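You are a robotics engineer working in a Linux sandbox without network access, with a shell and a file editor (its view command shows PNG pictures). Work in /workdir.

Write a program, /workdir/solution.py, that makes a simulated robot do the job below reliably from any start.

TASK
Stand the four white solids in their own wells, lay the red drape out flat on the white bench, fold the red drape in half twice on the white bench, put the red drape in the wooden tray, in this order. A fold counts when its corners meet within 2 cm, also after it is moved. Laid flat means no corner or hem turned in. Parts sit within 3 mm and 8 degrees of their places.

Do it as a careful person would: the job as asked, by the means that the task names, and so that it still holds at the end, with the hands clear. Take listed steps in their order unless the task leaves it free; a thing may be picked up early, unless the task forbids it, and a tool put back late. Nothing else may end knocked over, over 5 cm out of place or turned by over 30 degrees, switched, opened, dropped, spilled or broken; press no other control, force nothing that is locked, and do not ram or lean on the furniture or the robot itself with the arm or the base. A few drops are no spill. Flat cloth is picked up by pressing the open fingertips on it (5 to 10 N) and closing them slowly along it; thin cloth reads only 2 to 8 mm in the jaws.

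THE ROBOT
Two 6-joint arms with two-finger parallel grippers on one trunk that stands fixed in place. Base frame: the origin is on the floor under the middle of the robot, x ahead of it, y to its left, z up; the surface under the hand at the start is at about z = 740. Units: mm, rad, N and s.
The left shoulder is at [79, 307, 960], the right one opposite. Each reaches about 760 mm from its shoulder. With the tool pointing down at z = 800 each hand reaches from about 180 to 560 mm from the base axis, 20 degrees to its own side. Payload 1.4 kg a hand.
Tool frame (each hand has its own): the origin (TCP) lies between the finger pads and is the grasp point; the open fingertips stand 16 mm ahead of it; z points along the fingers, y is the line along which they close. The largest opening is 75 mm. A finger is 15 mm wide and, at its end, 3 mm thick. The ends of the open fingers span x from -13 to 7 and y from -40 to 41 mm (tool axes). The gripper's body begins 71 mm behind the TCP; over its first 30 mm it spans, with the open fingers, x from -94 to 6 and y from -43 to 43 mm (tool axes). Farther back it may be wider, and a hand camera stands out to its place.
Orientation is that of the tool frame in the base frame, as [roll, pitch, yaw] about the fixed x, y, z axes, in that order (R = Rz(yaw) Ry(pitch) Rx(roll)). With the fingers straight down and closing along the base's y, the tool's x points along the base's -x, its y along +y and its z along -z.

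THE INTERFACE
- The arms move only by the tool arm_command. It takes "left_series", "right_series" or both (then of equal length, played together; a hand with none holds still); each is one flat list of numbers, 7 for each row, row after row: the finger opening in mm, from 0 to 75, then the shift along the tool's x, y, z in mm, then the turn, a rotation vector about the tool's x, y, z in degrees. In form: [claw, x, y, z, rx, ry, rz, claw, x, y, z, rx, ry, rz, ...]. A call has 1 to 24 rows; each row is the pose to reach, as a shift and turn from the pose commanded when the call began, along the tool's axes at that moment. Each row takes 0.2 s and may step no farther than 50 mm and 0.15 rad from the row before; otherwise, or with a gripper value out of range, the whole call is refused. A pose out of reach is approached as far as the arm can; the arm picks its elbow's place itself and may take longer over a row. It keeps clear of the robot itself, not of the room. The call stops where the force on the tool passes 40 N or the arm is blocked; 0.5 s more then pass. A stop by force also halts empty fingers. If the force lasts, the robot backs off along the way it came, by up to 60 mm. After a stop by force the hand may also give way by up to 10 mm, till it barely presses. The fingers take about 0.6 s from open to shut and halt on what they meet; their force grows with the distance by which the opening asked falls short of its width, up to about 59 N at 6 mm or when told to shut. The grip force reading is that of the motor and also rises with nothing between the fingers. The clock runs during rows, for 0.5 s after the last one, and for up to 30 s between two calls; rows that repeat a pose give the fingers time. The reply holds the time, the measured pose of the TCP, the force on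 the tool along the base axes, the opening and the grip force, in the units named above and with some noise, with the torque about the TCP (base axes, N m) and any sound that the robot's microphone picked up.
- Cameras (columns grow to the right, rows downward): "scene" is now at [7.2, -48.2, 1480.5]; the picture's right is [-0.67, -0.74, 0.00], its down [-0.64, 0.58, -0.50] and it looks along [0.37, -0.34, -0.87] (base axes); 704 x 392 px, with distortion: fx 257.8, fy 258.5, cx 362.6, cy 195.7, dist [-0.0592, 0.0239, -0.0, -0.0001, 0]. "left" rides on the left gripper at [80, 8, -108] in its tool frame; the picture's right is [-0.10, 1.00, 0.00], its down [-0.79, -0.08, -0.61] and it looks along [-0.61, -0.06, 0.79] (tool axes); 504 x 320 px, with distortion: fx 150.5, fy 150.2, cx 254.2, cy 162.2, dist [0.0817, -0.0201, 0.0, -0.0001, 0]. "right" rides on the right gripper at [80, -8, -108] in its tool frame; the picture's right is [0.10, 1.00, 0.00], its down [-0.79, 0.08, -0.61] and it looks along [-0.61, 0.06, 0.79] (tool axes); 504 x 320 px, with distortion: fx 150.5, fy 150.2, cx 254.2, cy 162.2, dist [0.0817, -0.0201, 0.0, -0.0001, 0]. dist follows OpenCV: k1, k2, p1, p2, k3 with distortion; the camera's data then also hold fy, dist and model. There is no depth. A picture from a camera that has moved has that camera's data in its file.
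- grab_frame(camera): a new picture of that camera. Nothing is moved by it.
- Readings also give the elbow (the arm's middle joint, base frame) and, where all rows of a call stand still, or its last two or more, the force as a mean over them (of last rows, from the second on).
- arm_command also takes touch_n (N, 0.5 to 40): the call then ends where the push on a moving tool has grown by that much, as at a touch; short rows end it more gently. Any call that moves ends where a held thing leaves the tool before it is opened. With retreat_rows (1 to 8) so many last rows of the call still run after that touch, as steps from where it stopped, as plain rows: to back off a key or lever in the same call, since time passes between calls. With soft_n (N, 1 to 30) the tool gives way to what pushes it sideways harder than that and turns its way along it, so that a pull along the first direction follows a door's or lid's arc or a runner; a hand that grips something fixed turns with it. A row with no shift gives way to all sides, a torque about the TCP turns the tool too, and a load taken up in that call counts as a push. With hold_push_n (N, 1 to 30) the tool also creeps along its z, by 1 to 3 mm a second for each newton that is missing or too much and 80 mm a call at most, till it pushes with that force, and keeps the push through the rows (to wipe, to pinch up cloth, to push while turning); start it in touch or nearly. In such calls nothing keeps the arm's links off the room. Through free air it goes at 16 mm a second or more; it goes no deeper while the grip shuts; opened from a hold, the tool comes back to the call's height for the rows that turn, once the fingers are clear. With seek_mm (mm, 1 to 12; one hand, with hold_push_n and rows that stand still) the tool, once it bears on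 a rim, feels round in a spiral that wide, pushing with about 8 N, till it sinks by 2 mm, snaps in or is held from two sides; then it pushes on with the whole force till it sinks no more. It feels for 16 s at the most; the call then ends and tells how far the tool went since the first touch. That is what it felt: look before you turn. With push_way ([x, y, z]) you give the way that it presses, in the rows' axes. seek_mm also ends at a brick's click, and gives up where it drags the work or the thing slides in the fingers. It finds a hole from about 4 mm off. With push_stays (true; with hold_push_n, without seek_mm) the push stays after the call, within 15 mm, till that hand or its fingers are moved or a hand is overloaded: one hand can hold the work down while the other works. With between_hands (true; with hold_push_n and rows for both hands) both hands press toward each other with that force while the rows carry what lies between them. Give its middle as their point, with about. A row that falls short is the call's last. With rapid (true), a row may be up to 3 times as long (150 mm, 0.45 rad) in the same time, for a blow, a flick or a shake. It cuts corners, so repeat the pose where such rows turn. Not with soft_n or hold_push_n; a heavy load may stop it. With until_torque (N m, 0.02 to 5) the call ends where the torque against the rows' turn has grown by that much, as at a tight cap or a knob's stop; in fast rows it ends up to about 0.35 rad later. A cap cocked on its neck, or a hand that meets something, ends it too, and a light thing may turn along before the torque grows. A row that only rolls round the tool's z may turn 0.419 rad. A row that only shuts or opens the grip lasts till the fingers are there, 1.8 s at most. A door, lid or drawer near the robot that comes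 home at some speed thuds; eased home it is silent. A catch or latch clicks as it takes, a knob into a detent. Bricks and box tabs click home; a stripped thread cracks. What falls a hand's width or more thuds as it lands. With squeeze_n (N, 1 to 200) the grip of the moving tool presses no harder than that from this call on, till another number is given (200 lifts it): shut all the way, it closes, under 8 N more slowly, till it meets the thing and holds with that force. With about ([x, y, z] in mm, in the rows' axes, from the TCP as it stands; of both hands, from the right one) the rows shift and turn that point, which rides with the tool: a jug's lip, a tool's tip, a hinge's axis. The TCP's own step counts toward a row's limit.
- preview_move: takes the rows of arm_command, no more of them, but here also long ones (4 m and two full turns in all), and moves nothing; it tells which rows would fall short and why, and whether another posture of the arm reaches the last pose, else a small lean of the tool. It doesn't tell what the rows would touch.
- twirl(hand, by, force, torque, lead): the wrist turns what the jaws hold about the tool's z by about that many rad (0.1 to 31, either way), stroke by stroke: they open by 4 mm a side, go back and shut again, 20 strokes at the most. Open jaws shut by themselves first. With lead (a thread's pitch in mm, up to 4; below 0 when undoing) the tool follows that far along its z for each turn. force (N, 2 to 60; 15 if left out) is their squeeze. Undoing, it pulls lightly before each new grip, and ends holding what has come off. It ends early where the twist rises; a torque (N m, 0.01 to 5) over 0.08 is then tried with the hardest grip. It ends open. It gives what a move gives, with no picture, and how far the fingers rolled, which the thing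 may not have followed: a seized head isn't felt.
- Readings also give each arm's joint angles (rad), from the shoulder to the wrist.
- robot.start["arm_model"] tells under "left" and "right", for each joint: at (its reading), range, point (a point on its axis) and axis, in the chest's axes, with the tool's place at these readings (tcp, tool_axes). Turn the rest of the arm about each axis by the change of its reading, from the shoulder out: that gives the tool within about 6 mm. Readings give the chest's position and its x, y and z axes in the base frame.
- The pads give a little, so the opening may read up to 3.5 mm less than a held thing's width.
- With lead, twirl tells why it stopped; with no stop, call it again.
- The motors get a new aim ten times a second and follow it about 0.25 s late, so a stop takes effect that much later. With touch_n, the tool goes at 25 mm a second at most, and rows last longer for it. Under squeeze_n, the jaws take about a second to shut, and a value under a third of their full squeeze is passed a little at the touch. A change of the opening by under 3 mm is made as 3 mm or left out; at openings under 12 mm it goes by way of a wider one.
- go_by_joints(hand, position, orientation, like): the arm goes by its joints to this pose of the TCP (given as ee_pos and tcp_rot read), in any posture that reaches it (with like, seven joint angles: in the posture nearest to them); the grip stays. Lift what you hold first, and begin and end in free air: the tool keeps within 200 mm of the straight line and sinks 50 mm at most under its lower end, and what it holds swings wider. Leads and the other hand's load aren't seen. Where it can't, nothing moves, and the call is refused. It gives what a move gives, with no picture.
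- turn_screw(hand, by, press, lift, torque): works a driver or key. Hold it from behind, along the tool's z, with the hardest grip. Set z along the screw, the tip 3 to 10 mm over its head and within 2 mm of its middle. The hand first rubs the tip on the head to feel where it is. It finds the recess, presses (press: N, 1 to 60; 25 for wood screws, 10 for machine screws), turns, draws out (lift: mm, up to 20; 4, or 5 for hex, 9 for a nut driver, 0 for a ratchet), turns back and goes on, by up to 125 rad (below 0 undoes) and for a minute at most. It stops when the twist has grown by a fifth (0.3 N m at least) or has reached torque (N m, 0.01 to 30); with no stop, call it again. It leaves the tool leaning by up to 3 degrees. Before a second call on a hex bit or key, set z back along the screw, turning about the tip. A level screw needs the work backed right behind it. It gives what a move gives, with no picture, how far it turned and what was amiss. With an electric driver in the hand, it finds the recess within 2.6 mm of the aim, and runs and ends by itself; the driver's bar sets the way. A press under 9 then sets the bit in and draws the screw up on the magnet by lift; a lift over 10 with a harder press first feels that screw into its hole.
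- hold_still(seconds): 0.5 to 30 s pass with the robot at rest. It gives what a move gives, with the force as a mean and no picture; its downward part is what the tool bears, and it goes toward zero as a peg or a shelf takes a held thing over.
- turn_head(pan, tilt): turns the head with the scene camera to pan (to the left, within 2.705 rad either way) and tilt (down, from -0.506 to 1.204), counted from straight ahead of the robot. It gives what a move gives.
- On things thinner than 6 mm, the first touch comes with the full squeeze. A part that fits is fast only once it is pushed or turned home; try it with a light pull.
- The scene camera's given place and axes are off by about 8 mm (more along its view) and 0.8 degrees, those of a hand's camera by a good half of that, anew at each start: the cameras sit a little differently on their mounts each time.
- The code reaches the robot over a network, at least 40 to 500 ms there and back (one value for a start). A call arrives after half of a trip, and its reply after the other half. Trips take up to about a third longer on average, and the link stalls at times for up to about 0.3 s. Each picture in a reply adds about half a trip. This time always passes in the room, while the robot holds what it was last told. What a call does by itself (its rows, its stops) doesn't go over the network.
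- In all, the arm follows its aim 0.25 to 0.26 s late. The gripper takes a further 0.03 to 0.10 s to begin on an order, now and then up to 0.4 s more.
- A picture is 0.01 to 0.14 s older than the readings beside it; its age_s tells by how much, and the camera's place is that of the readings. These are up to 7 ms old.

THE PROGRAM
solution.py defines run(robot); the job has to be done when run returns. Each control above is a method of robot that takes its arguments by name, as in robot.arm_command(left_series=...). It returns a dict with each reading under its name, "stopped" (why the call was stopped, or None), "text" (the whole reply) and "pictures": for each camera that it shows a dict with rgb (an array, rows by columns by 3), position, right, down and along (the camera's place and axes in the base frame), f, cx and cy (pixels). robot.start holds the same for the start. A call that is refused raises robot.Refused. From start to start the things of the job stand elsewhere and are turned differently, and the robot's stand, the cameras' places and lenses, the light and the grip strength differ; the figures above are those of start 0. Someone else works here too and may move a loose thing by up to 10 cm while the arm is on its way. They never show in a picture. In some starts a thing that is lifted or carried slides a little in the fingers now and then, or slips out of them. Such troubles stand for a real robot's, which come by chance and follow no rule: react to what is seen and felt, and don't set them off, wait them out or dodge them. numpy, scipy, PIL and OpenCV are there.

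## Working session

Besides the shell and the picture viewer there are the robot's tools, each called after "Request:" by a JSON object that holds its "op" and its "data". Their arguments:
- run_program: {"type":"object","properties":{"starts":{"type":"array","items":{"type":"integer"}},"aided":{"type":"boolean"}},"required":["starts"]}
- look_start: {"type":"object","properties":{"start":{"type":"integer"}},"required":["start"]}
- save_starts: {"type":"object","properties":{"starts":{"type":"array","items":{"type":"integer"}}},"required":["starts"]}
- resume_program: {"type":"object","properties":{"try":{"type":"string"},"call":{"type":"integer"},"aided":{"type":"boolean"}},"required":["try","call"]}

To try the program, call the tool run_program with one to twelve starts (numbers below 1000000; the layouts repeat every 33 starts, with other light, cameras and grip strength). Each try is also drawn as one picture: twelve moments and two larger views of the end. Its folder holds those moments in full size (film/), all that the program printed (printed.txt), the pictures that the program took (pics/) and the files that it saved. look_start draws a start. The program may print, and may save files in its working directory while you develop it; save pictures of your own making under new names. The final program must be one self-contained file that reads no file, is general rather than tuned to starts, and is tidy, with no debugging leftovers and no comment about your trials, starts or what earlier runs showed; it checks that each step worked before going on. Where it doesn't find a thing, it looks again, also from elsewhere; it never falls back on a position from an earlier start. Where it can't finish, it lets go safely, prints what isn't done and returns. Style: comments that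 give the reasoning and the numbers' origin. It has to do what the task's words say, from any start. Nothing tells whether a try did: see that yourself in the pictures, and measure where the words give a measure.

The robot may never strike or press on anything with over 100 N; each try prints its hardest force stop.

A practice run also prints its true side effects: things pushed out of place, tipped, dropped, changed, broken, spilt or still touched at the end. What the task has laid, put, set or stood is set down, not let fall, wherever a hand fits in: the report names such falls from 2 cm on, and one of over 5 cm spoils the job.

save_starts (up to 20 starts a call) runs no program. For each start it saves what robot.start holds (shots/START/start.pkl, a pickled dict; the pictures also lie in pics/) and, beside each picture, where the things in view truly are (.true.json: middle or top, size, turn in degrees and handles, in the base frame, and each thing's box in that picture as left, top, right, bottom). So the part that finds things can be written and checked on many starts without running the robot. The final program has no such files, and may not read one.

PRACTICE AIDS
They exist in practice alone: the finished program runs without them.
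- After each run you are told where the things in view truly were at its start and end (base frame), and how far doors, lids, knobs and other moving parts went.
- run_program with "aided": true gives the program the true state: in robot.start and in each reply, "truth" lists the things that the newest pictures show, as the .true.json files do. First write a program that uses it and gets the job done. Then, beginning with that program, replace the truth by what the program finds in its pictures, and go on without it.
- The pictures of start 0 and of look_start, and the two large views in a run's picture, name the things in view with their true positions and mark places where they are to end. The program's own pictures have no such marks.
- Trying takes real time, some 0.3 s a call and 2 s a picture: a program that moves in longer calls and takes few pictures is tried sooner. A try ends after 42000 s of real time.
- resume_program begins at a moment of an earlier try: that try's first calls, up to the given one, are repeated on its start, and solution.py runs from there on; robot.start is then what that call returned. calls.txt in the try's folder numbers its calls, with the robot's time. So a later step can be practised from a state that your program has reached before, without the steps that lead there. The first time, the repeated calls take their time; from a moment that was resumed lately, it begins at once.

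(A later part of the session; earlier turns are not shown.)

Request:
{"op": "run_program", "data": {"starts": [13,28,32,0,4,16,3,8], "aided": true}}

```text
start 13: the program ran to its end; ended at 1039 s after 568 calls; force stops 0; side effects: drape tray was pushed out of place; picture: runs/063_start13/film.png
truly, at the start (base frame, mm): wooden holder middle [520.0, 469.0, 752.0], turned -16.0 degrees; white cube middle [220.0, 420.0, 770.0], turned -90.0 degrees; white cylinder middle [300.0, 421.0, 783.0], turned -90.0 degrees; white six-sided prism middle [321.0, 556.0, 776.0], turned -94.0 degrees; white ball middle [219.0, 504.0, 774.0], turned -90.0 degrees; red drape middle [450.0, 168.0, 758.0], its own corners [[489.0, 214.0, 741.0], [359.0, 281.0, 741.0], [456.0, 122.0, 743.0], [552.0, 99.0, 741.0]], 24% lying open; drape tray top [337.0, -213.0, 745.0], turned -81.0 degrees; parts board middle [259.0, 462.0, 747.0], turned -90.0 degrees; wooden tray middle [337.0, -213.0, 754.0], turned -81.0 degrees
truly, at the end (base frame, mm): wooden holder middle [518.0, 470.0, 752.0], turned -16.0 degrees; white cube middle [472.0, 444.0, 770.0], turned -15.0 degrees; white cylinder middle [492.0, 516.0, 783.0], turned -119.0 degrees; white six-sided prism middle [565.0, 496.0, 779.0], turned -137.0 degrees; white ball middle [545.0, 423.0, 781.0], turned 151.0 degrees; red drape middle [381.0, 155.0, 742.0], its own corners [[282.0, 334.0, 758.0], [246.0, -17.0, 744.0], [571.0, -35.0, 741.0], [497.0, 290.0, 741.0]], 83% lying open; white bench top [496.0, 140.0, 740.0], turned 90.0 degrees; drape tray top [340.0, -265.0, 745.0], turned -80.0 degrees; parts board middle [259.0, 463.0, 747.0], turned -90.0 degrees

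start 28: the program ran to its end; ended at 1358 s after 668 calls; force stops 0; side effects: drape tray was pushed out of place; drape is still touched; picture: runs/063_start28/film.png
truly, at the start (base frame, mm): wooden holder middle [498.0, 574.0, 752.0], turned 113.0 degrees; white cube middle [210.0, 527.0, 770.0], turned -96.0 degrees; white cylinder middle [292.0, 491.0, 783.0], turned -55.0 degrees; white six-sided prism middle [298.0, 639.0, 779.0], turned 33.0 degrees; white ball middle [219.0, 610.0, 774.0], turned -96.0 degrees; red drape middle [466.0, 222.0, 759.0], its own corners [[489.0, 257.0, 740.0], [386.0, 327.0, 741.0], [464.0, 165.0, 741.0], [574.0, 140.0, 741.0]], 22% lying open; drape tray top [325.0, -75.0, 745.0], turned -89.0 degrees; parts board middle [254.0, 564.0, 747.0], turned -96.0 degrees; wooden tray middle [325.0, -75.0, 754.0], turned -89.0 degrees
truly, at the end (base frame, mm): wooden holder middle [496.0, 573.0, 752.0], turned 114.0 degrees; white cube middle [546.0, 553.0, 770.0], turned -67.0 degrees; white cylinder middle [477.0, 523.0, 783.0], turned -93.0 degrees; white six-sided prism middle [446.0, 593.0, 779.0], turned 53.0 degrees; white ball middle [516.0, 623.0, 781.0], turned -131.0 degrees; red drape middle [377.0, 139.0, 744.0], its own corners [[241.0, -19.0, 762.0], [265.0, 344.0, 767.0], [608.0, 279.0, 744.0], [497.0, -56.0, 760.0]], 77% lying open; white bench top [496.0, 240.0, 740.0], turned 90.0 degrees; drape tray top [326.0, -212.0, 745.0], turned -89.0 degrees; parts board middle [254.0, 565.0, 747.0], turned -96.0 degrees; wooden tray middle [326.0, -212.0, 754.0], turned -89.0 degrees

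start 32: the program ran to its end; ended at 375 s after 198 calls; force stops 0; side effects: solids ball on the floor; picture: runs/063_start32/film.png
truly, at the start (base frame, mm): wooden holder middle [523.0, 378.0, 752.0], turned 64.0 degrees; white cube middle [263.0, 403.0, 770.0], turned -81.0 degrees; white cylinder middle [402.0, 421.0, 764.0], turned 93.0 degrees; white six-sided prism middle [287.0, 518.0, 779.0], turned -104.0 degrees; white ball middle [199.0, 544.0, 772.0], turned 17.0 degrees; red drape middle [367.0, 82.0, 761.0], its own corners [[396.0, 121.0, 741.0], [269.0, 160.0, 741.0], [385.0, 25.0, 741.0], [471.0, 37.0, 742.0]], 23% lying open; white bench top [496.0, 140.0, 740.0], turned 90.0 degrees; drape tray top [327.0, -269.0, 745.0], turned -89.0 degrees; parts board middle [273.0, 470.0, 747.0], turned -90.0 degrees; wooden tray middle [327.0, -269.0, 754.0], turned -89.0 degrees
truly, at the end (base frame, mm): wooden holder middle [521.0, 379.0, 752.0], turned 65.0 degrees; white cube middle [539.0, 329.0, 770.0], turned 155.0 degrees; white cylinder middle [470.0, 360.0, 783.0], turned 46.0 degrees; white six-sided prism middle [502.0, 429.0, 779.0], turned -116.0 degrees; white ball middle [-638.0, 53.0, 24.0], turned 18.0 degrees; red drape middle [367.0, 82.0, 761.0], its own corners [[396.0, 121.0, 741.0], [269.0, 160.0, 741.0], [385.0, 25.0, 741.0], [471.0, 37.0, 742.0]], 23% lying open; white bench top [496.0, 140.0, 740.0], turned 90.0 degrees; drape tray top [327.0, -269.0, 745.0], turned -89.0 degrees; parts board middle [273.0, 469.0, 747.0], turned -90.0 degrees

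start 0: the program ran to its end; ended at 639 s after 298 calls; force stops 0; side effects: drape tray was pushed out of place; drape is still touched; picture: runs/063_start0/film.png
truly, at the start (base frame, mm): wooden holder middle [661.0, -84.0, 752.0], turned -14.0 degrees; white cube middle [446.0, 107.0, 770.0], turned -65.0 degrees; white cylinder middle [517.0, 72.0, 783.0], turned -159.0 degrees; white six-sided prism middle [587.0, 165.0, 779.0], turned -21.0 degrees; white ball middle [507.0, 202.0, 774.0], turned -136.0 degrees; red drape middle [317.0, -185.0, 758.0], its own corners [[366.0, -192.0, 741.0], [332.0, -60.0, 741.0], [288.0, -206.0, 748.0], [332.0, -317.0, 741.0]], 23% lying open; white bench top [450.0, -252.0, 740.0], turned 45.0 degrees; parts board middle [504.0, 144.0, 747.0], turned -136.0 degrees; wooden tray middle [86.0, -474.0, 754.0], turned -145.0 degrees
truly, at the end (base frame, mm): wooden holder middle [717.0, -94.0, 752.0], turned -12.0 degrees; white cube middle [673.0, -123.0, 770.0], turned -103.0 degrees; white cylinder middle [687.0, -49.0, 783.0], turned -165.0 degrees; white six-sided prism middle [761.0, -64.0, 779.0], turned -11.0 degrees; white ball middle [747.0, -139.0, 781.0], turned 162.0 degrees; red drape middle [303.0, -262.0, 745.0], its own corners [[305.0, -347.0, 743.0], [229.0, -90.0, 778.0], [487.0, -98.0, 742.0], [415.0, -464.0, 772.0]], 59% lying open; white bench top [450.0, -252.0, 740.0], turned 45.0 degrees; drape tray top [38.0, -531.0, 745.0], turned -135.0 degrees; wooden tray middle [38.0, -531.0, 754.0], turned -135.0 degrees; parts board middle [504.0, 147.0, 747.0], turned -137.0 degrees

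start 4: the program ran to its end; ended at 280 s after 131 calls; force stops 0; side effects: none; picture: runs/063_start4/film.png
truly, at the start (base frame, mm): wooden holder middle [675.0, -124.0, 752.0], turned -144.0 degrees; white cube middle [500.0, 125.0, 770.0], turned -140.0 degrees; white cylinder middle [552.0, 65.0, 783.0], turned -140.0 degrees; white six-sided prism middle [616.0, 119.0, 779.0], turned -140.0 degrees; white ball middle [564.0, 180.0, 774.0], turned -140.0 degrees; red drape middle [442.0, -210.0, 760.0], its own corners [[471.0, -201.0, 743.0], [428.0, -83.0, 741.0], [404.0, -267.0, 741.0], [458.0, -322.0, 741.0]], 24% lying open; white bench top [485.0, -287.0, 740.0], turned 45.0 degrees; wooden tray middle [97.0, -487.0, 754.0], turned -133.0 degrees
truly, at the end (base frame, mm): wooden holder middle [635.0, -134.0, 752.0], turned -144.0 degrees; white cube middle [508.0, 127.0, 770.0], turned -138.0 degrees; white cylinder middle [552.0, 65.0, 783.0], turned -139.0 degrees; white six-sided prism middle [616.0, 119.0, 779.0], turned -139.0 degrees; white ball middle [564.0, 180.0, 774.0], turned -139.0 degrees; red drape middle [442.0, -210.0, 760.0], its own corners [[471.0, -201.0, 743.0], [428.0, -83.0, 741.0], [404.0, -267.0, 741.0], [458.0, -322.0, 741.0]], 24% lying open; white bench top [485.0, -287.0, 740.0], turned 45.0 degrees; parts board middle [558.0, 122.0, 747.0], turned -139.0 degrees

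start 16: the program ran to its end; ended at 903 s after 453 calls; force stops 0; side effects: drape tray was pushed out of place; picture: runs/063_start16/film.png
truly, at the start (base frame, mm): wooden holder middle [631.0, -21.0, 752.0], turned 172.0 degrees; white cube middle [394.0, 101.0, 770.0], turned -137.0 degrees; white cylinder middle [422.0, 34.0, 783.0], turned -104.0 degrees; white six-sided prism middle [490.0, 91.0, 779.0], turned -134.0 degrees; white ball middle [455.0, 159.0, 774.0], turned -137.0 degrees; red drape middle [338.0, -218.0, 759.0], its own corners [[376.0, -208.0, 741.0], [336.0, -94.0, 741.0], [301.0, -280.0, 741.0], [411.0, -329.0, 744.0]], 25% lying open; white bench top [414.0, -287.0, 740.0], turned 45.0 degrees; parts board middle [452.0, 101.0, 747.0], turned -137.0 degrees; wooden tray middle [46.0, -465.0, 754.0], turned -122.0 degrees
truly, at the end (base frame, mm): wooden holder middle [658.0, 18.0, 752.0], turned 168.0 degrees; white cube middle [703.0, 47.0, 770.0], turned -102.0 degrees; white cylinder middle [687.0, -28.0, 783.0], turned -129.0 degrees; white six-sided prism middle [613.0, -11.0, 779.0], turned -129.0 degrees; white ball middle [629.0, 63.0, 781.0], turned -156.0 degrees; red drape middle [338.0, -218.0, 759.0], its own corners [[376.0, -208.0, 741.0], [336.0, -94.0, 741.0], [301.0, -280.0, 741.0], [411.0, -329.0, 744.0]], 25% lying open; white bench top [414.0, -287.0, 740.0], turned 45.0 degrees; drape tray top [-39.0, -447.0, 745.0], turned -122.0 degrees; wooden tray middle [-39.0, -447.0, 754.0], turned -122.0 degrees

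start 3: the program ran to its end; ended at 1730 s after 851 calls; force stops 1, the hardest at 40 N; side effects: none; picture: runs/063_start3/film.png
truly, at the start (base frame, mm): wooden holder middle [518.0, 488.0, 752.0], turned 123.0 degrees; white cube middle [228.0, 381.0, 770.0], turned -77.0 degrees; white cylinder middle [336.0, 376.0, 783.0], turned 109.0 degrees; white six-sided prism middle [278.0, 503.0, 779.0], turned -68.0 degrees; white ball middle [209.0, 463.0, 774.0], turned -77.0 degrees; red drape middle [380.0, 122.0, 759.0], its own corners [[412.0, 154.0, 741.0], [303.0, 226.0, 741.0], [370.0, 54.0, 741.0], [491.0, 42.0, 741.0]], 25% lying open; white bench top [496.0, 140.0, 740.0], turned 90.0 degrees; drape tray top [343.0, -281.0, 745.0], turned -92.0 degrees; parts board middle [257.0, 431.0, 747.0], turned -77.0 degrees; wooden tray middle [343.0, -281.0, 754.0], turned -92.0 degrees
truly, at the end (base frame, mm): wooden holder middle [517.0, 488.0, 752.0], turned 123.0 degrees; white cube middle [569.0, 478.0, 770.0], turned -147.0 degrees; white cylinder middle [505.0, 436.0, 783.0], turned 110.0 degrees; white ball middle [528.0, 541.0, 781.0], turned -48.0 degrees; red drape middle [406.0, 98.0, 743.0], its own corners [[207.0, 245.0, 741.0], [551.0, 172.0, 748.0], [587.0, -94.0, 748.0], [266.0, -49.0, 741.0]], 76% lying open; white bench top [496.0, 140.0, 740.0], turned 90.0 degrees; parts board middle [255.0, 430.0, 747.0], turned -76.0 degrees; wooden tray middle [344.0, -281.0, 754.0], turned -92.0 degrees

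start 8: the program ran to its end; ended at 936 s after 491 calls; force stops 0; side effects: none; picture: runs/063_start8/film.png
truly, at the start (base frame, mm): wooden holder middle [496.0, 481.0, 752.0], turned 59.0 degrees; white cube middle [223.0, 565.0, 770.0], turned -101.0 degrees; white cylinder middle [326.0, 507.0, 783.0], turned 50.0 degrees; white six-sided prism middle [317.0, 632.0, 779.0], turned -101.0 degrees; white ball middle [239.0, 647.0, 774.0], turned -101.0 degrees; red drape middle [423.0, 198.0, 763.0], its own corners [[479.0, 216.0, 741.0], [354.0, 290.0, 741.0], [411.0, 169.0, 741.0], [533.0, 114.0, 745.0]], 20% lying open; drape tray top [358.0, -39.0, 745.0], turned -81.0 degrees; wooden tray middle [358.0, -39.0, 754.0], turned -81.0 degrees; parts board middle [270.0, 598.0, 747.0], turned -101.0 degrees
truly, at the end (base frame, mm): wooden holder middle [495.0, 481.0, 752.0], turned 59.0 degrees; white cube middle [508.0, 428.0, 770.0], turned -121.0 degrees; white cylinder middle [443.0, 468.0, 783.0], turned 46.0 degrees; white six-sided prism middle [307.0, 622.0, 779.0], turned -103.0 degrees; white ball middle [230.0, 647.0, 774.0], turned -34.0 degrees; red drape middle [423.0, 198.0, 763.0], its own corners [[479.0, 216.0, 741.0], [354.0, 290.0, 741.0], [411.0, 169.0, 741.0], [533.0, 114.0, 745.0]], 20% lying open; drape tray top [358.0, -39.0, 745.0], turned -81.0 degrees; parts board middle [263.0, 599.0, 747.0], turned -99.0 degrees
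```

```bash
cd /workdir && ls src && wc -l src/*
```

```text
00_head.py
10_kin.py
20_motion.py
30_view.py
35_body.py
40_calib.py
45_find_solids.py
50_cell.py
60_solids.py
65_room.py
70_see_drape.py
75_hands.py
80_spread.py
85_fold.py
88_stow.py
90_job.py
x_dev.py
x_full.py
x_gap.py
x_run.py
    79 src/00_head.py
   115 src/10_kin.py
   281 src/20_motion.py
   142 src/30_view.py
   189 src/35_body.py
   117 src/40_calib.py
   160 src/45_find_solids.py
   284 src/50_cell.py
   283 src/60_solids.py
    86 src/65_room.py
   143 src/70_see_drape.py
   228 src/75_hands.py
   107 src/80_spread.py
   136 src/85_fold.py
    59 src/88_stow.py
    53 src/90_job.py
    71 src/x_dev.py
     6 src/x_full.py
    22 src/x_gap.py
    21 src/x_run.py
  2582 total
```

```bash
cd /workdir && for s in 13 28; do echo "=== $s"; wc -l runs/063_start$s/log.txt; cut -c1-220 runs/063_start$s/log.txt | tail -150; done
```

```text
=== 13
299 runs/063_start13/log.txt
   refind tray 0.90 vs truth [-0.1 -0.1  2.4] tilt 0/0
   refind holder 0.80 vs truth [-2.6  3.9  2.2] tilt 0/0
   refind tray 0.90 vs truth [-0.1 -0.2  2.4] tilt 0/0
DRAPE spread [[282, 334, 758], [246, -18, 746], [571, -35, 741], [497, 290, 741]] open 0.83 top 766.0 call 357 real 770
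   quad [401.  148.1] len [306.7 379.4 344.1 362.5] blunt [19.6  1.5  0.6  6.1] waves [28.9 12.6  3.1  7. ] area 0.826
  pair 0.350 [([570, -32], 0.46, '2'), ([229, -42], 0.61, '')] True
   agreement 1.00 left [556.1   0.7] [ 2. 35.] 0.52
   agreement 0.99 right [251.6  -9.1] [153.  35.] 0.38
  ! right hand out of reach, approached as far as the arm can: row 3 (row 3: the arm would meet the robot's body; short by 4.0 mm and 0.0 rad) [58.8, 57.8]
Taking the drape anew: right hand out of reach, approached as far as the arm can: row 3 (row 3: the arm would meet the robot's body; short by 4.0 mm and 0.0 rad).
   refind holder 0.80 vs truth [-2.5  4.   2.2] tilt 0/0
   refind tray 0.90 vs truth [-0.1 -0.2  2.4] tilt 0/0
   refind holder 0.80 vs truth [-2.5  4.   2.2] tilt 0/0
   refind tray 0.90 vs truth [-0.1 -0.2  2.4] tilt 0/0
DRAPE spread [[282, 334, 758], [246, -18, 746], [571, -35, 741], [497, 290, 741]] open 0.83 top 766.0 call 374 real 791
   quad [399.7 150.2] len [301.5 379.3 344.3 371. ] blunt [22.   1.2  0.9  6.2] waves [22.7 12.4  3.1 10.4] area 0.826
  pair 0.296 [([570, -31], 0.42, '2'), ([229, -42], 0.61, '')] True
   agreement 0.99 left [556.1   0.9] [ 2. 35.] 0.52
   agreement 0.99 right [251.5  -9.1] [153.  35.] 0.37
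  ! right hand out of reach, approached as far as the arm can: row 3 (row 3: the arm would meet the robot's body; short by 3.0 mm and 0.0 rad) [58.8, 57.8]
Taking the drape anew: right hand out of reach, approached as far as the arm can: row 3 (row 3: the arm would meet the robot's body; short by 3.0 mm and 0.0 rad).
   refind holder 0.80 vs truth [-2.6  3.9  2.2] tilt 0/0
   refind tray 0.90 vs truth [-0.  -0.2  2.4] tilt 0/0
   refind holder 0.78 vs truth [-2.5  4.   2.2] tilt 0/0
   refind tray 0.90 vs truth [-0.1 -0.1  2.4] tilt 0/0
DRAPE spread [[282, 334, 758], [246, -18, 746], [571, -35, 741], [497, 290, 741]] open 0.83 top 766.0 call 392 real 811
   quad [401.1 147.8] len [306.9 379.4 344.1 361.7] blunt [19.2  1.2  1.3  6.5] waves [29.8 12.7  2.9  6.8] area 0.826
  pair 0.248 [([570, -32], 0.39, '2'), ([229, -42], 0.57, '')] True
   agreement 1.00 left [556.    0.7] [ 2. 35.] 0.52
   agreement 0.99 right [251.4  -9.1] [153.  35.] 0.39
  ! right hand out of reach, approached as far as the arm can: row 3 (row 3: the arm would meet the robot's body; short by 5.0 mm and 0.0 rad) [58.8, 57.8]
Taking the drape anew: right hand out of reach, approached as far as the arm can: row 3 (row 3: the arm would meet the robot's body; short by 5.0 mm and 0.0 rad).
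   refind holder 0.78 vs truth [-2.5  3.9  2.2] tilt 0/0
   refind tray 0.90 vs truth [-0.1 -0.2  2.4] tilt 0/0
   refind holder 0.80 vs truth [-2.7  3.8  2.2] tilt 0/0
   refind tray 0.90 vs truth [-0.1 -0.2  2.4] tilt 0/0
DRAPE spread [[282, 334, 758], [246, -18, 746], [571, -35, 741], [497, 290, 741]] open 0.83 top 766.0 call 410 real 832
   quad [400.3 149.2] len [304.  379.3 344.3 367.4] blunt [20.6  1.1  0.8  6.6] waves [25.7 12.5  2.9  8.9] area 0.826
  pair 0.326 [([570, -32], 0.42, '2'), ([229, -42], 0.62, '')] True
   agreement 1.00 left [556.    0.6] [ 2. 35.] 0.52
   agreement 0.99 right [251.6  -9. ] [153.  35.] 0.39
  ! right hand out of reach, approached as far as the arm can: row 4 (row 4: the arm would meet the robot's body; short by 4.0 mm and 0.0 rad) [58.8, 57.8]
Taking the drape anew: right hand out of reach, approached as far as the arm can: row 4 (row 4: the arm would meet the robot's body; short by 4.0 mm and 0.0 rad).
   refind holder 0.80 vs truth [-2.6  3.9  2.2] tilt 0/0
   refind tray 0.90 vs truth [-0.2 -0.2  2.4] tilt 0/0
   refind holder 0.80 vs truth [-2.5  3.9  2.2] tilt 0/0
   refind tray 0.90 vs truth [-0.1 -0.2  2.4] tilt 0/0
DRAPE spread [[282, 334, 758], [246, -18, 746], [571, -35, 741], [497, 290, 741]] open 0.83 top 766.0 call 428 real 852
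   quad [400.5 149.2] len [304.1 379.3 344.4 366.7] blunt [21.   1.4  0.9  6.1] waves [26.  12.6  3.1  8.4] area 0.826
  pair 0.265 [([570, -31], 0.4, '2'), ([229, -42], 0.64, '')] True
   agreement 0.99 left [556.    0.9] [ 2. 35.] 0.52
   agreement 0.99 right [251.5  -9.1] [153.  35.] 0.39
  ! right hand out of reach, approached as far as the arm can: row 3 (row 3: the arm would meet the robot's body; short by 6.0 mm and 0.0 rad) [58.8, 57.8]
Taking the drape anew: right hand out of reach, approached as far as the arm can: row 3 (row 3: the arm would meet the robot's body; short by 6.0 mm and 0.0 rad).
   refind holder 0.80 vs truth [-2.6  4.   2.2] tilt 0/0
   refind tray 0.90 vs truth [-0.1 -0.1  2.4] tilt 0/0
   refind holder 0.80 vs truth [-2.6  3.9  2.2] tilt 0/0
   refind tray 0.90 vs truth [-0.1 -0.2  2.4] tilt 0/0
DRAPE spread [[282, 334, 758], [246, -18, 746], [571, -35, 741], [497, 290, 741]] open 0.83 top 766.0 call 446 real 871
   quad [401.1 148. ] len [307.4 379.2 344.1 361.6] blunt [19.4  1.1  1.2  6.1] waves [29.7 12.5  3.1  6.4] area 0.826
  pair 0.341 [([570, -31], 0.38, '2'), ([229, -42], 0.65, '')] True
   agreement 1.00 left [555.9   0.9] [ 2. 35.] 0.52
   agreement 1.00 right [251.7  -9. ] [153.  35.] 0.39
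  ! right hand out of reach, approached as far as the arm can: row 3 (row 3: the arm would meet the robot's body; short by 5.0 mm and 0.0 rad) [58.8, 57.8]
Taking the drape anew: right hand out of reach, approached as far as the arm can: row 3 (row 3: the arm would meet the robot's body; short by 5.0 mm and 0.0 rad).
   refind holder 0.80 vs truth [-2.5  4.   2.2] tilt 0/0
   refind tray 0.90 vs truth [-0.1 -0.2  2.4] tilt 0/0
   refind holder 0.80 vs truth [-2.6  3.9  2.2] tilt 0/0
   refind tray 0.90 vs truth [-0.1 -0.2  2.4] tilt 0/0
DRAPE spread [[282, 334, 758], [246, -18, 746], [571, -35, 741], [497, 290, 741]] open 0.83 top 766.0 call 464 real 891
   quad [401.2 147.8] len [307.6 379.1 343.9 361.6] blunt [19.5  1.3  1.   6.2] waves [30.  12.6  3.   6.4] area 0.826
  pair 0.327 [([570, -32], 0.45, '2'), ([229, -42], 0.61, '')] True
   agreement 1.00 left [556.2   0.7] [ 2. 35.] 0.52
   agreement 0.99 right [251.6  -9. ] [153.  35.] 0.39
  ! right hand out of reach, approached as far as the arm can: row 2 (row 2: the arm would meet the robot's body; short by 6.0 mm and 0.017 rad) [58.5, 57.8]
Taking the drape anew: right hand out of reach, approached as far as the arm can: row 2 (row 2: the arm would meet the robot's body; short by 6.0 mm and 0.017 rad).
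   refind holder 0.80 vs truth [-2.6  3.9  2.2] tilt 0/0
   refind tray 0.90 vs truth [-0.1 -0.1  2.4] tilt 0/0
   refind holder 0.80 vs truth [-2.6  3.9  2.2] tilt 0/0
   refind tray 0.90 vs truth [-0.1 -0.2  2.4] tilt 0/0
DRAPE spread [[282, 334, 758], [246, -17, 744], [571, -35, 741], [497, 290, 741]] open 0.83 top 766.0 call 482 real 923
   quad [400.4 149.3] len [303.6 379.3 344.2 367.3] blunt [21.1  1.6  0.7  6.2] waves [25.6 12.8  3.   8.8] area 0.826
  pair 0.275 [([570, -32], 0.46, '2'), ([228, -42], 0.59, '')] True
   agreement 1.00 left [556.1   0.7] [ 2. 35.] 0.52
   agreement 0.99 right [251.3  -9.2] [153.  35.] 0.37
  ! right hand out of reach, approached as far as the arm can: row 4 (row 4: the arm would meet the robot's body; short by 4.0 mm and 0.0 rad) [58.8, 57.8]
Taking the drape anew: right hand out of reach, approached as far as the arm can: row 4 (row 4: the arm would meet the robot's body; short by 4.0 mm and 0.0 rad).
   refind holder 0.80 vs truth [-2.5  4.   2.2] tilt 0/0
   refind tray 0.90 vs truth [-0.  -0.2  2.4] tilt 0/0
   refind holder 0.80 vs truth [-2.6  3.9  2.2] tilt 0/0
   refind tray 0.90 vs truth [-0.1 -0.2  2.4] tilt 0/0
DRAPE spread [[282, 334, 758], [246, -17, 744], [571, -35, 741], [497, 290, 741]] open 0.83 top 766.0 call 500 real 943
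   quad [401.1 148.2] len [306.5 379.2 344.3 362.7] blunt [19.7  1.5  0.4  6.1] waves [28.9 12.5  3.1  6.9] area 0.826
  pair 0.323 [([570, -31], 0.44, '2'), ([228, -42], 0.61, '')] True
   agreement 1.00 left [556.1   0.9] [ 2. 35.] 0.52
   agreement 0.99 right [251.4  -9.1] [153.  35.] 0.36
  ! right hand out of reach, approached as far as the arm can: row 5 (row 5: the arm would meet the robot's body; short by 6.0 mm and 0.0 rad) [58.8, 57.8]
Taking the drape anew: right hand out of reach, approached as far as the arm can: row 5 (row 5: the arm would meet the robot's body; short by 6.0 mm and 0.0 rad).
   refind holder 0.80 vs truth [-2.6  4.   2.2] tilt 0/0
   refind tray 0.90 vs truth [-0.  -0.2  2.3] tilt 0/0
   refind holder 0.80 vs truth [-2.6  3.9  2.2] tilt 0/0
   refind tray 0.90 vs truth [-0.1 -0.2  2.4] tilt 0/0
DRAPE spread [[282, 334, 758], [246, -17, 744], [571, -35, 741], [497, 290, 741]] open 0.83 top 766.0 call 518 real 964
   quad [402.3 141.9] len [314.1 379.4 344.2 338.1] blunt [5.9 1.4 0.8 6.3] waves [47.4 12.5  2.8  3.8] area 0.826
  pair 0.329 [([570, -31], 0.39, '2'), ([228, -42], 0.61, '')] True
   agreement 0.99 left [556.    0.7] [ 2. 35.] 0.52
   agreement 0.99 right [251.4  -9.1] [153.  35.] 0.36
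  ! right hand out of reach, approached as far as the arm can: row 3 (row 3: the arm would meet the robot's body; short by 5.0 mm and 0.0 rad) [58.8, 57.8]
Taking the drape anew: right hand out of reach, approached as far as the arm can: row 3 (row 3: the arm would meet the robot's body; short by 5.0 mm and 0.0 rad).
   refind holder 0.80 vs truth [-2.5  3.9  2.2] tilt 0/0
   refind tray 0.90 vs truth [-0.1 -0.2  2.4] tilt 0/0
   refind holder 0.80 vs truth [-2.6  4.   2.2] tilt 0/0
   refind tray 0.90 vs truth [-0.1 -0.2  2.4] tilt 0/0
DRAPE spread [[282, 334, 758], [246, -17, 744], [571, -35, 741], [497, 290, 741]] open 0.83 top 766.0 call 535 real 983
   quad [401.  148.2] len [306.5 379.2 344.4 363. ] blunt [19.8  1.6  0.5  6.2] waves [28.8 12.6  3.   6.2] area 0.826
  pair 0.347 [([570, -32], 0.48, '2'), ([228, -42], 0.58, '')] True
   agreement 0.99 left [556.2   0.8] [ 2. 35.] 0.52
   agreement 0.99 right [251.3  -9.2] [153.  35.] 0.36
  ! right hand out of reach, approached as far as the arm can: row 3 (row 3: the arm would meet the robot's body; short by 6.0 mm and 0.0 rad) [58.8, 57.8]
Taking the drape anew: right hand out of reach, approached as far as the arm can: row 3 (row 3: the arm would meet the robot's body; short by 6.0 mm and 0.0 rad).
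   refind holder 0.80 vs truth [-2.6  3.9  2.2] tilt 0/0
   refind tray 0.90 vs truth [-0.1 -0.1  2.4] tilt 0/0
   refind holder 0.78 vs truth [-2.6  3.9  2.2] tilt 0/0
   refind tray 0.90 vs truth [-0.  -0.2  2.4] tilt 0/0
DRAPE spread [[282, 334, 758], [246, -17, 744], [571, -35, 741], [497, 290, 741]] open 0.83 top 766.0 call 552 real 1002
   quad [401.2 148. ] len [307.1 379.2 344.3 361.9] blunt [19.6  1.4  0.5  6. ] waves [29.6 12.7  3.1  6.5] area 0.826
  pair 0.288 [([570, -31], 0.41, '2'), ([228, -42], 0.58, '')] True
   agreement 1.00 left [556.1   0.8] [ 2. 35.] 0.52
   agreement 0.99 right [251.3  -9.1] [153.  35.] 0.37
  ! right hand out of reach, approached as far as the arm can: row 3 (row 3: the arm would meet the robot's body; short by 6.0 mm and 0.0 rad) [58.8, 57.8]
Taking the drape anew: right hand out of reach, approached as far as the arm can: row 3 (row 3: the arm would meet the robot's body; short by 6.0 mm and 0.0 rad).
DONE 1 calls 568
Traceback (most recent call last):
  File "solution.py", line 2530, in run
    try: main(Spy(robot))
         ~~~~^^^^^^^^^^^^
  File "solution.py", line 2570, in main
    try: job.run()
         ~~~~~~~^^
  File "solution.py", line 2491, in run
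    self.drape()
    ~~~~~~~~~~^^
  File "solution.py", line 2464, in drape
    self.spreading.run()
    ~~~~~~~~~~~~~~~~~~^^
  File "solution.py", line 2170, in run
    raise Failed("the drape would not lie flat")
<run_path>.Failed: the drape would not lie flat

real 1021
=== 28
441 runs/063_start28/log.txt
   laid -1
   lack 0.04 [ 0.  0.  0.  3. 26. -5.]
   refind holder 0.76 vs truth [0.8 1.9 2. ] tilt 0/0
   refind tray 0.87 vs truth [-2.  -0.3  1.7] tilt 0/0
   refind holder 0.76 vs truth [0.6 2.  1.9] tilt 0/0
   refind tray 0.87 vs truth [-1.9 -0.4  1.7] tilt 0/0
DRAPE spread [[237, -35, 742], [227, 324, 741], [608, 312, 745], [515, -25, 741]] open 0.86 top 772.0 call 556 real 1347
   quad [388.7 150.5] len [375.  366.1 265.5 388.1] blunt [ 0.7 20.7  3.4  1.7] waves [ 2.  12.  18.  47.4] area 0.848
  pair 0.135 [([264, 354], 0, ''), ([608, 312], 0.82, '2')] False
  pair 0.135 [([608, 312], 0.82, '2'), ([264, 354], 0, '')] False
  pair 0.085 [([608, 312], 0.82, '2'), ([550, -5], 0, '')] True
   agreement 0.99 left [573.3 291.8] [112. -10.] 0.55
   agreement 0.95 right [521.6  14.7] [61. 25.] 0.57
   pressed left [ 0.1 -0.6 -1.1] [ 5.6  2.2 11.7]
   pressed right [-3.6  1.2  0.9] [ 3.2  1.9 12.4]
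   shut left [ 5.7  2.6 -0.2] [6.6 2.4 2.6]
   shut right [10.2 -5.7  2.4] [8.2 2.2 5.9]
   widths [1.6, 2] call 568
   stretch 336 308
   lack 0.01 [  2. -46.   1.  26. -39.  -4.]
   lack 0.03 [ 0.  0.  0.  2. 32. -3.]
   laid -1
  ! stopped in row 6 (left hand): the arm was blocked (arm near the robot's body); the commanded pose is now the measured one [50.2, 49.9]
The commanded pose is taken from the reading: it found no way there; nothing moved
   lack 0.03 [ 0.  2. -0.  4. 26. -8.]
   refind holder 0.76 vs truth [0.8 2.1 1.9] tilt 0/0
   refind tray 0.86 vs truth [-1.8 -0.4  1.7] tilt 0/0
   refind holder 0.76 vs truth [0.7 1.8 1.9] tilt 0/0
   refind tray 0.86 vs truth [-1.9 -0.3  1.7] tilt 0/0
DRAPE spread [[477, -33, 744], [590, 309, 756], [282, 349, 747], [268, 12, 766]] open 0.78 top 770.0 call 584 real 1501
   quad [397.4 151. ] len [343.6 378.  302.4 357.7] blunt [ 1.7  1.1 17.8 15.6] waves [ 3.3 11.2 20.1 14.8] area 0.762
  pair 0.064 [([252, 362], 0.11, ''), ([599, 313], 0.15, '1')] False
  pair 0.064 [([599, 313], 0.15, '1'), ([252, 362], 0.11, '')] False
  pair 0.033 [([599, 313], 0.15, '1'), ([534, -15], 0.01, '')] True
   agreement 0.96 left [561.1 293.8] [109.  -5.] 0.56
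   agreement 0.94 right [503.    0.9] [69. 20.] 0.59
   pressed left [-4.4  1.9 -0.7] [ 5.   0.8 12.8]
   pressed right [-0.8 -1.   0.8] [-1.1  0.  12.6]
   shut left [ 6.1  6.4 -0.6] [8.4 2.1 4.1]
   shut right [12.8 -5.1  3. ] [7.4 3.1 5.9]
   widths [1.5, 2.3] call 596
   lack 0.00 [  2. -30.   2.  20. -19.  -8.]
   lack 0.00 [  2. -30.   2.  19. -18.  -7.]
   lack 0.00 [  2. -31.   2.  18. -17.  -7.]
   stretch 354 329
   lack 0.00 [  1. -48.   4.  28. -44.  -4.]
   lack 0.02 [ 0.  0.  0.  2. 39. -7.]
   laid -1
  ! stopped in row 6 (left hand): the arm was blocked (arm near the robot's body); the commanded pose is now the measured one [49.6, 50.3]
The commanded pose is taken from the reading: it found no way there; nothing moved
  ! left hand out of reach, approached as far as the arm can: row 1 (row 1: the arm would meet the robot's body; short by 8.0 mm and 0.035 rad) [49.6, 50.3]
The commanded pose is taken from the reading: it found no way there; nothing moved
Taking the drape anew: left hand out of reach, approached as far as the arm can: row 1 (row 1: the arm would meet the robot's body; short by 8.0 mm and 0.035 rad).
   refind holder 0.76 vs truth [0.7 2.1 1.9] tilt 0/0
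   refind tray 0.87 vs truth [-1.9 -0.4  1.7] tilt 0/0
   refind holder 0.75 vs truth [0.8 2.  1.9] tilt 0/0
   refind tray 0.87 vs truth [-2.  -0.4  1.7] tilt 0/0
DRAPE spread [[261, -7, 750], [262, 346, 767], [614, 315, 749], [517, -35, 756]] open 0.83 top 768.0 call 616 real 1653
   quad [408.6 161.9] len [362.6 361.8 298.1 361. ] blunt [1.5 2.9 9.  3.1] waves [ 2.  12.7 19.6 22.2] area 0.823
  pair 0.165 [([257, 365], 0.05, '1'), ([617, 316], 0.74, '2')] False
  pair 0.165 [([617, 316], 0.74, '2'), ([257, 365], 0.05, '1')] False
  pair 0.098 [([617, 316], 0.74, '2'), ([558, 5], 0, '')] True
   agreement 1.00 left [581.4 298. ] [110. -25.] 0.51
   agreement 0.96 right [529.7  23.4] [51. 25.] 0.56
   pressed left [-0.5  0.1 -1.4] [-1.6 -0.1 10. ]
   pressed right [-7.  -0.9  0.4] [-2.4 -1.4 11.4]
   shut left [ 5.2  3.3 -0.7] [8.3 2.6 3.3]
   shut right [ 8.2 -9.9  2.1] [9.4 3.1 6.9]
   widths [1.6, 1.8] call 628
   stretch 333 314
   lack 0.00 [  1. -41.   4.  25. -38.  -3.]
   lack 0.03 [ 0.  0.  0. -8. 30. -1.]
   laid -1
   lack 0.03 [ 1. 10. -3.  6. 21. -6.]
   refind holder 0.76 vs truth [0.9 1.8 2. ] tilt 0/0
   refind tray 0.87 vs truth [-2.  -0.3  1.7] tilt 0/0
   refind holder 0.75 vs truth [0.9 1.8 1.9] tilt 0/0
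   refind tray 0.87 vs truth [-2.  -0.4  1.8] tilt 0/0
DRAPE spread [[495, -25, 741], [613, 316, 751], [284, 358, 753], [233, 3, 768]] open 0.8 top 768.0 call 641 real 1773
   quad [412.7 158.8] len [365.3 384.1 317.1 363.2] blunt [ 4.   2.3 11.2 18.4] waves [ 2.  10.1 24.1  5.8] area 0.797
  pair 0.700 [([257, 365], 0.96, ''), ([619, 319], 0.63, '1')] False
  pair 0.700 [([619, 319], 0.63, '1'), ([257, 365], 0.96, '')] False
  pair 0.091 [([619, 319], 0.63, '1'), ([556, 6], 0, '')] True
   agreement 0.97 left [584.5 301.3] [110. -30.] 0.48
   agreement 0.89 right [525.3  22.5] [63. 25.] 0.57
   pressed left [-2.4 -1.7 -1.4] [-0.1  0.8 10.6]
   pressed right [-0.   0.2  1. ] [-4.2 -3.1 11. ]
   shut left [ 2.9  1.8 -0.9] [8.6 3.8 2.6]
   shut right [11.1 -5.1  3.2] [8.7 2.7 5.1]
   widths [1.6, 2.4] call 653
   stretch 334 304
   lack 0.01 [  2. -39.   3.  27. -40.  -4.]
   lack 0.04 [ 0.  0.  0. -1. 28. -4.]
   laid -1
  ! left hand out of reach, approached as far as the arm can: row 5 (row 5: the arm would meet the robot's body; short by 4.0 mm and 0.0 rad) [49.8, 49.7]
Taking the drape anew: left hand out of reach, approached as far as the arm can: row 5 (row 5: the arm would meet the robot's body; short by 4.0 mm and 0.0 rad).
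  ! left hand out of reach, approached as far as the arm can: row 1 (row 1: the arm would meet the robot's body; short by 14.0 mm and 0.017 rad) [57.8, 58.6]
The commanded pose is taken from the reading: it found no way there; nothing moved
DONE 1 calls 668
Traceback (most recent call last):
  File "solution.py", line 2166, in run
    self.lay(turn) if len(grips) == 2 else self.trail(*grips)
    ~~~~~~~~^^^^^^
  File "solution.py", line 2231, in lay
    hands.release(way * self.site.R[:, 0])
    ~~~~~~~~~~~~~^^^^^^^^^^^^^^^^^^^^^^^^^
  File "solution.py", line 2094, in release
    self.cell.play(paths, claw=opening)
    ~~~~~~~~~~~~~~^^^^^^^^^^^^^^^^^^^^^
  File "solution.py", line 380, in play
    self.follow(tracks)
    ~~~~~~~~~~~^^^^^^^^
  File "solution.py", line 412, in follow
    raise Stopped(trouble)
<run_path>.Stopped: left hand out of reach, approached as far as the arm can: row 5 (row 5: the arm would meet the robot's body; short by 4.0 mm and 0.0 rad)

During handling of the above exception, another exception occurred:

Traceback (most recent call last):
  File "solution.py", line 2530, in run
    try: main(Spy(robot))
         ~~~~^^^^^^^^^^^^
  File "solution.py", line 2570, in main
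    try: job.run()
         ~~~~~~~^^
  File "solution.py", line 2491, in run
    self.drape()
    ~~~~~~~~~~^^
  File "solution.py", line 2464, in drape
    self.spreading.run()
    ~~~~~~~~~~~~~~~~~~^^
  File "solution.py", line 2169, in run
    hands.give_up(self.site)
    ~~~~~~~~~~~~~^^^^^^^^^^^
  File "solution.py", line 2104, in give_up
    cell.let_go(idle, SPAN)
    ~~~~~~~~~~~^^^^^^^^^^^^
  File "solution.py", line 468, in let_go
    self.play({arm: arm.line(p + np.clip(CLEAR_Z + 45 - p[2], 0, LIFT) * UP, step=12)
    ~~~~~~~~~^^^^^^^^^^^^^^^^^^^^^^^^^^^^^^^^^^^^^^^^^^^^^^^^^^^^^^^^^^^^^^^^^^^^^^^^
  File "solution.py", line 380, in play
    self.follow(tracks)
    ~~~~~~~~~~~^^^^^^^^
  File "solution.py", line 412, in follow
    raise Stopped(trouble)
<run_path>.Stopped: left hand out of reach, approached as far as the arm can: row 1 (row 1: the arm would meet the robot's body; short by 14.0 mm and 0.017 rad)

real 1944
```

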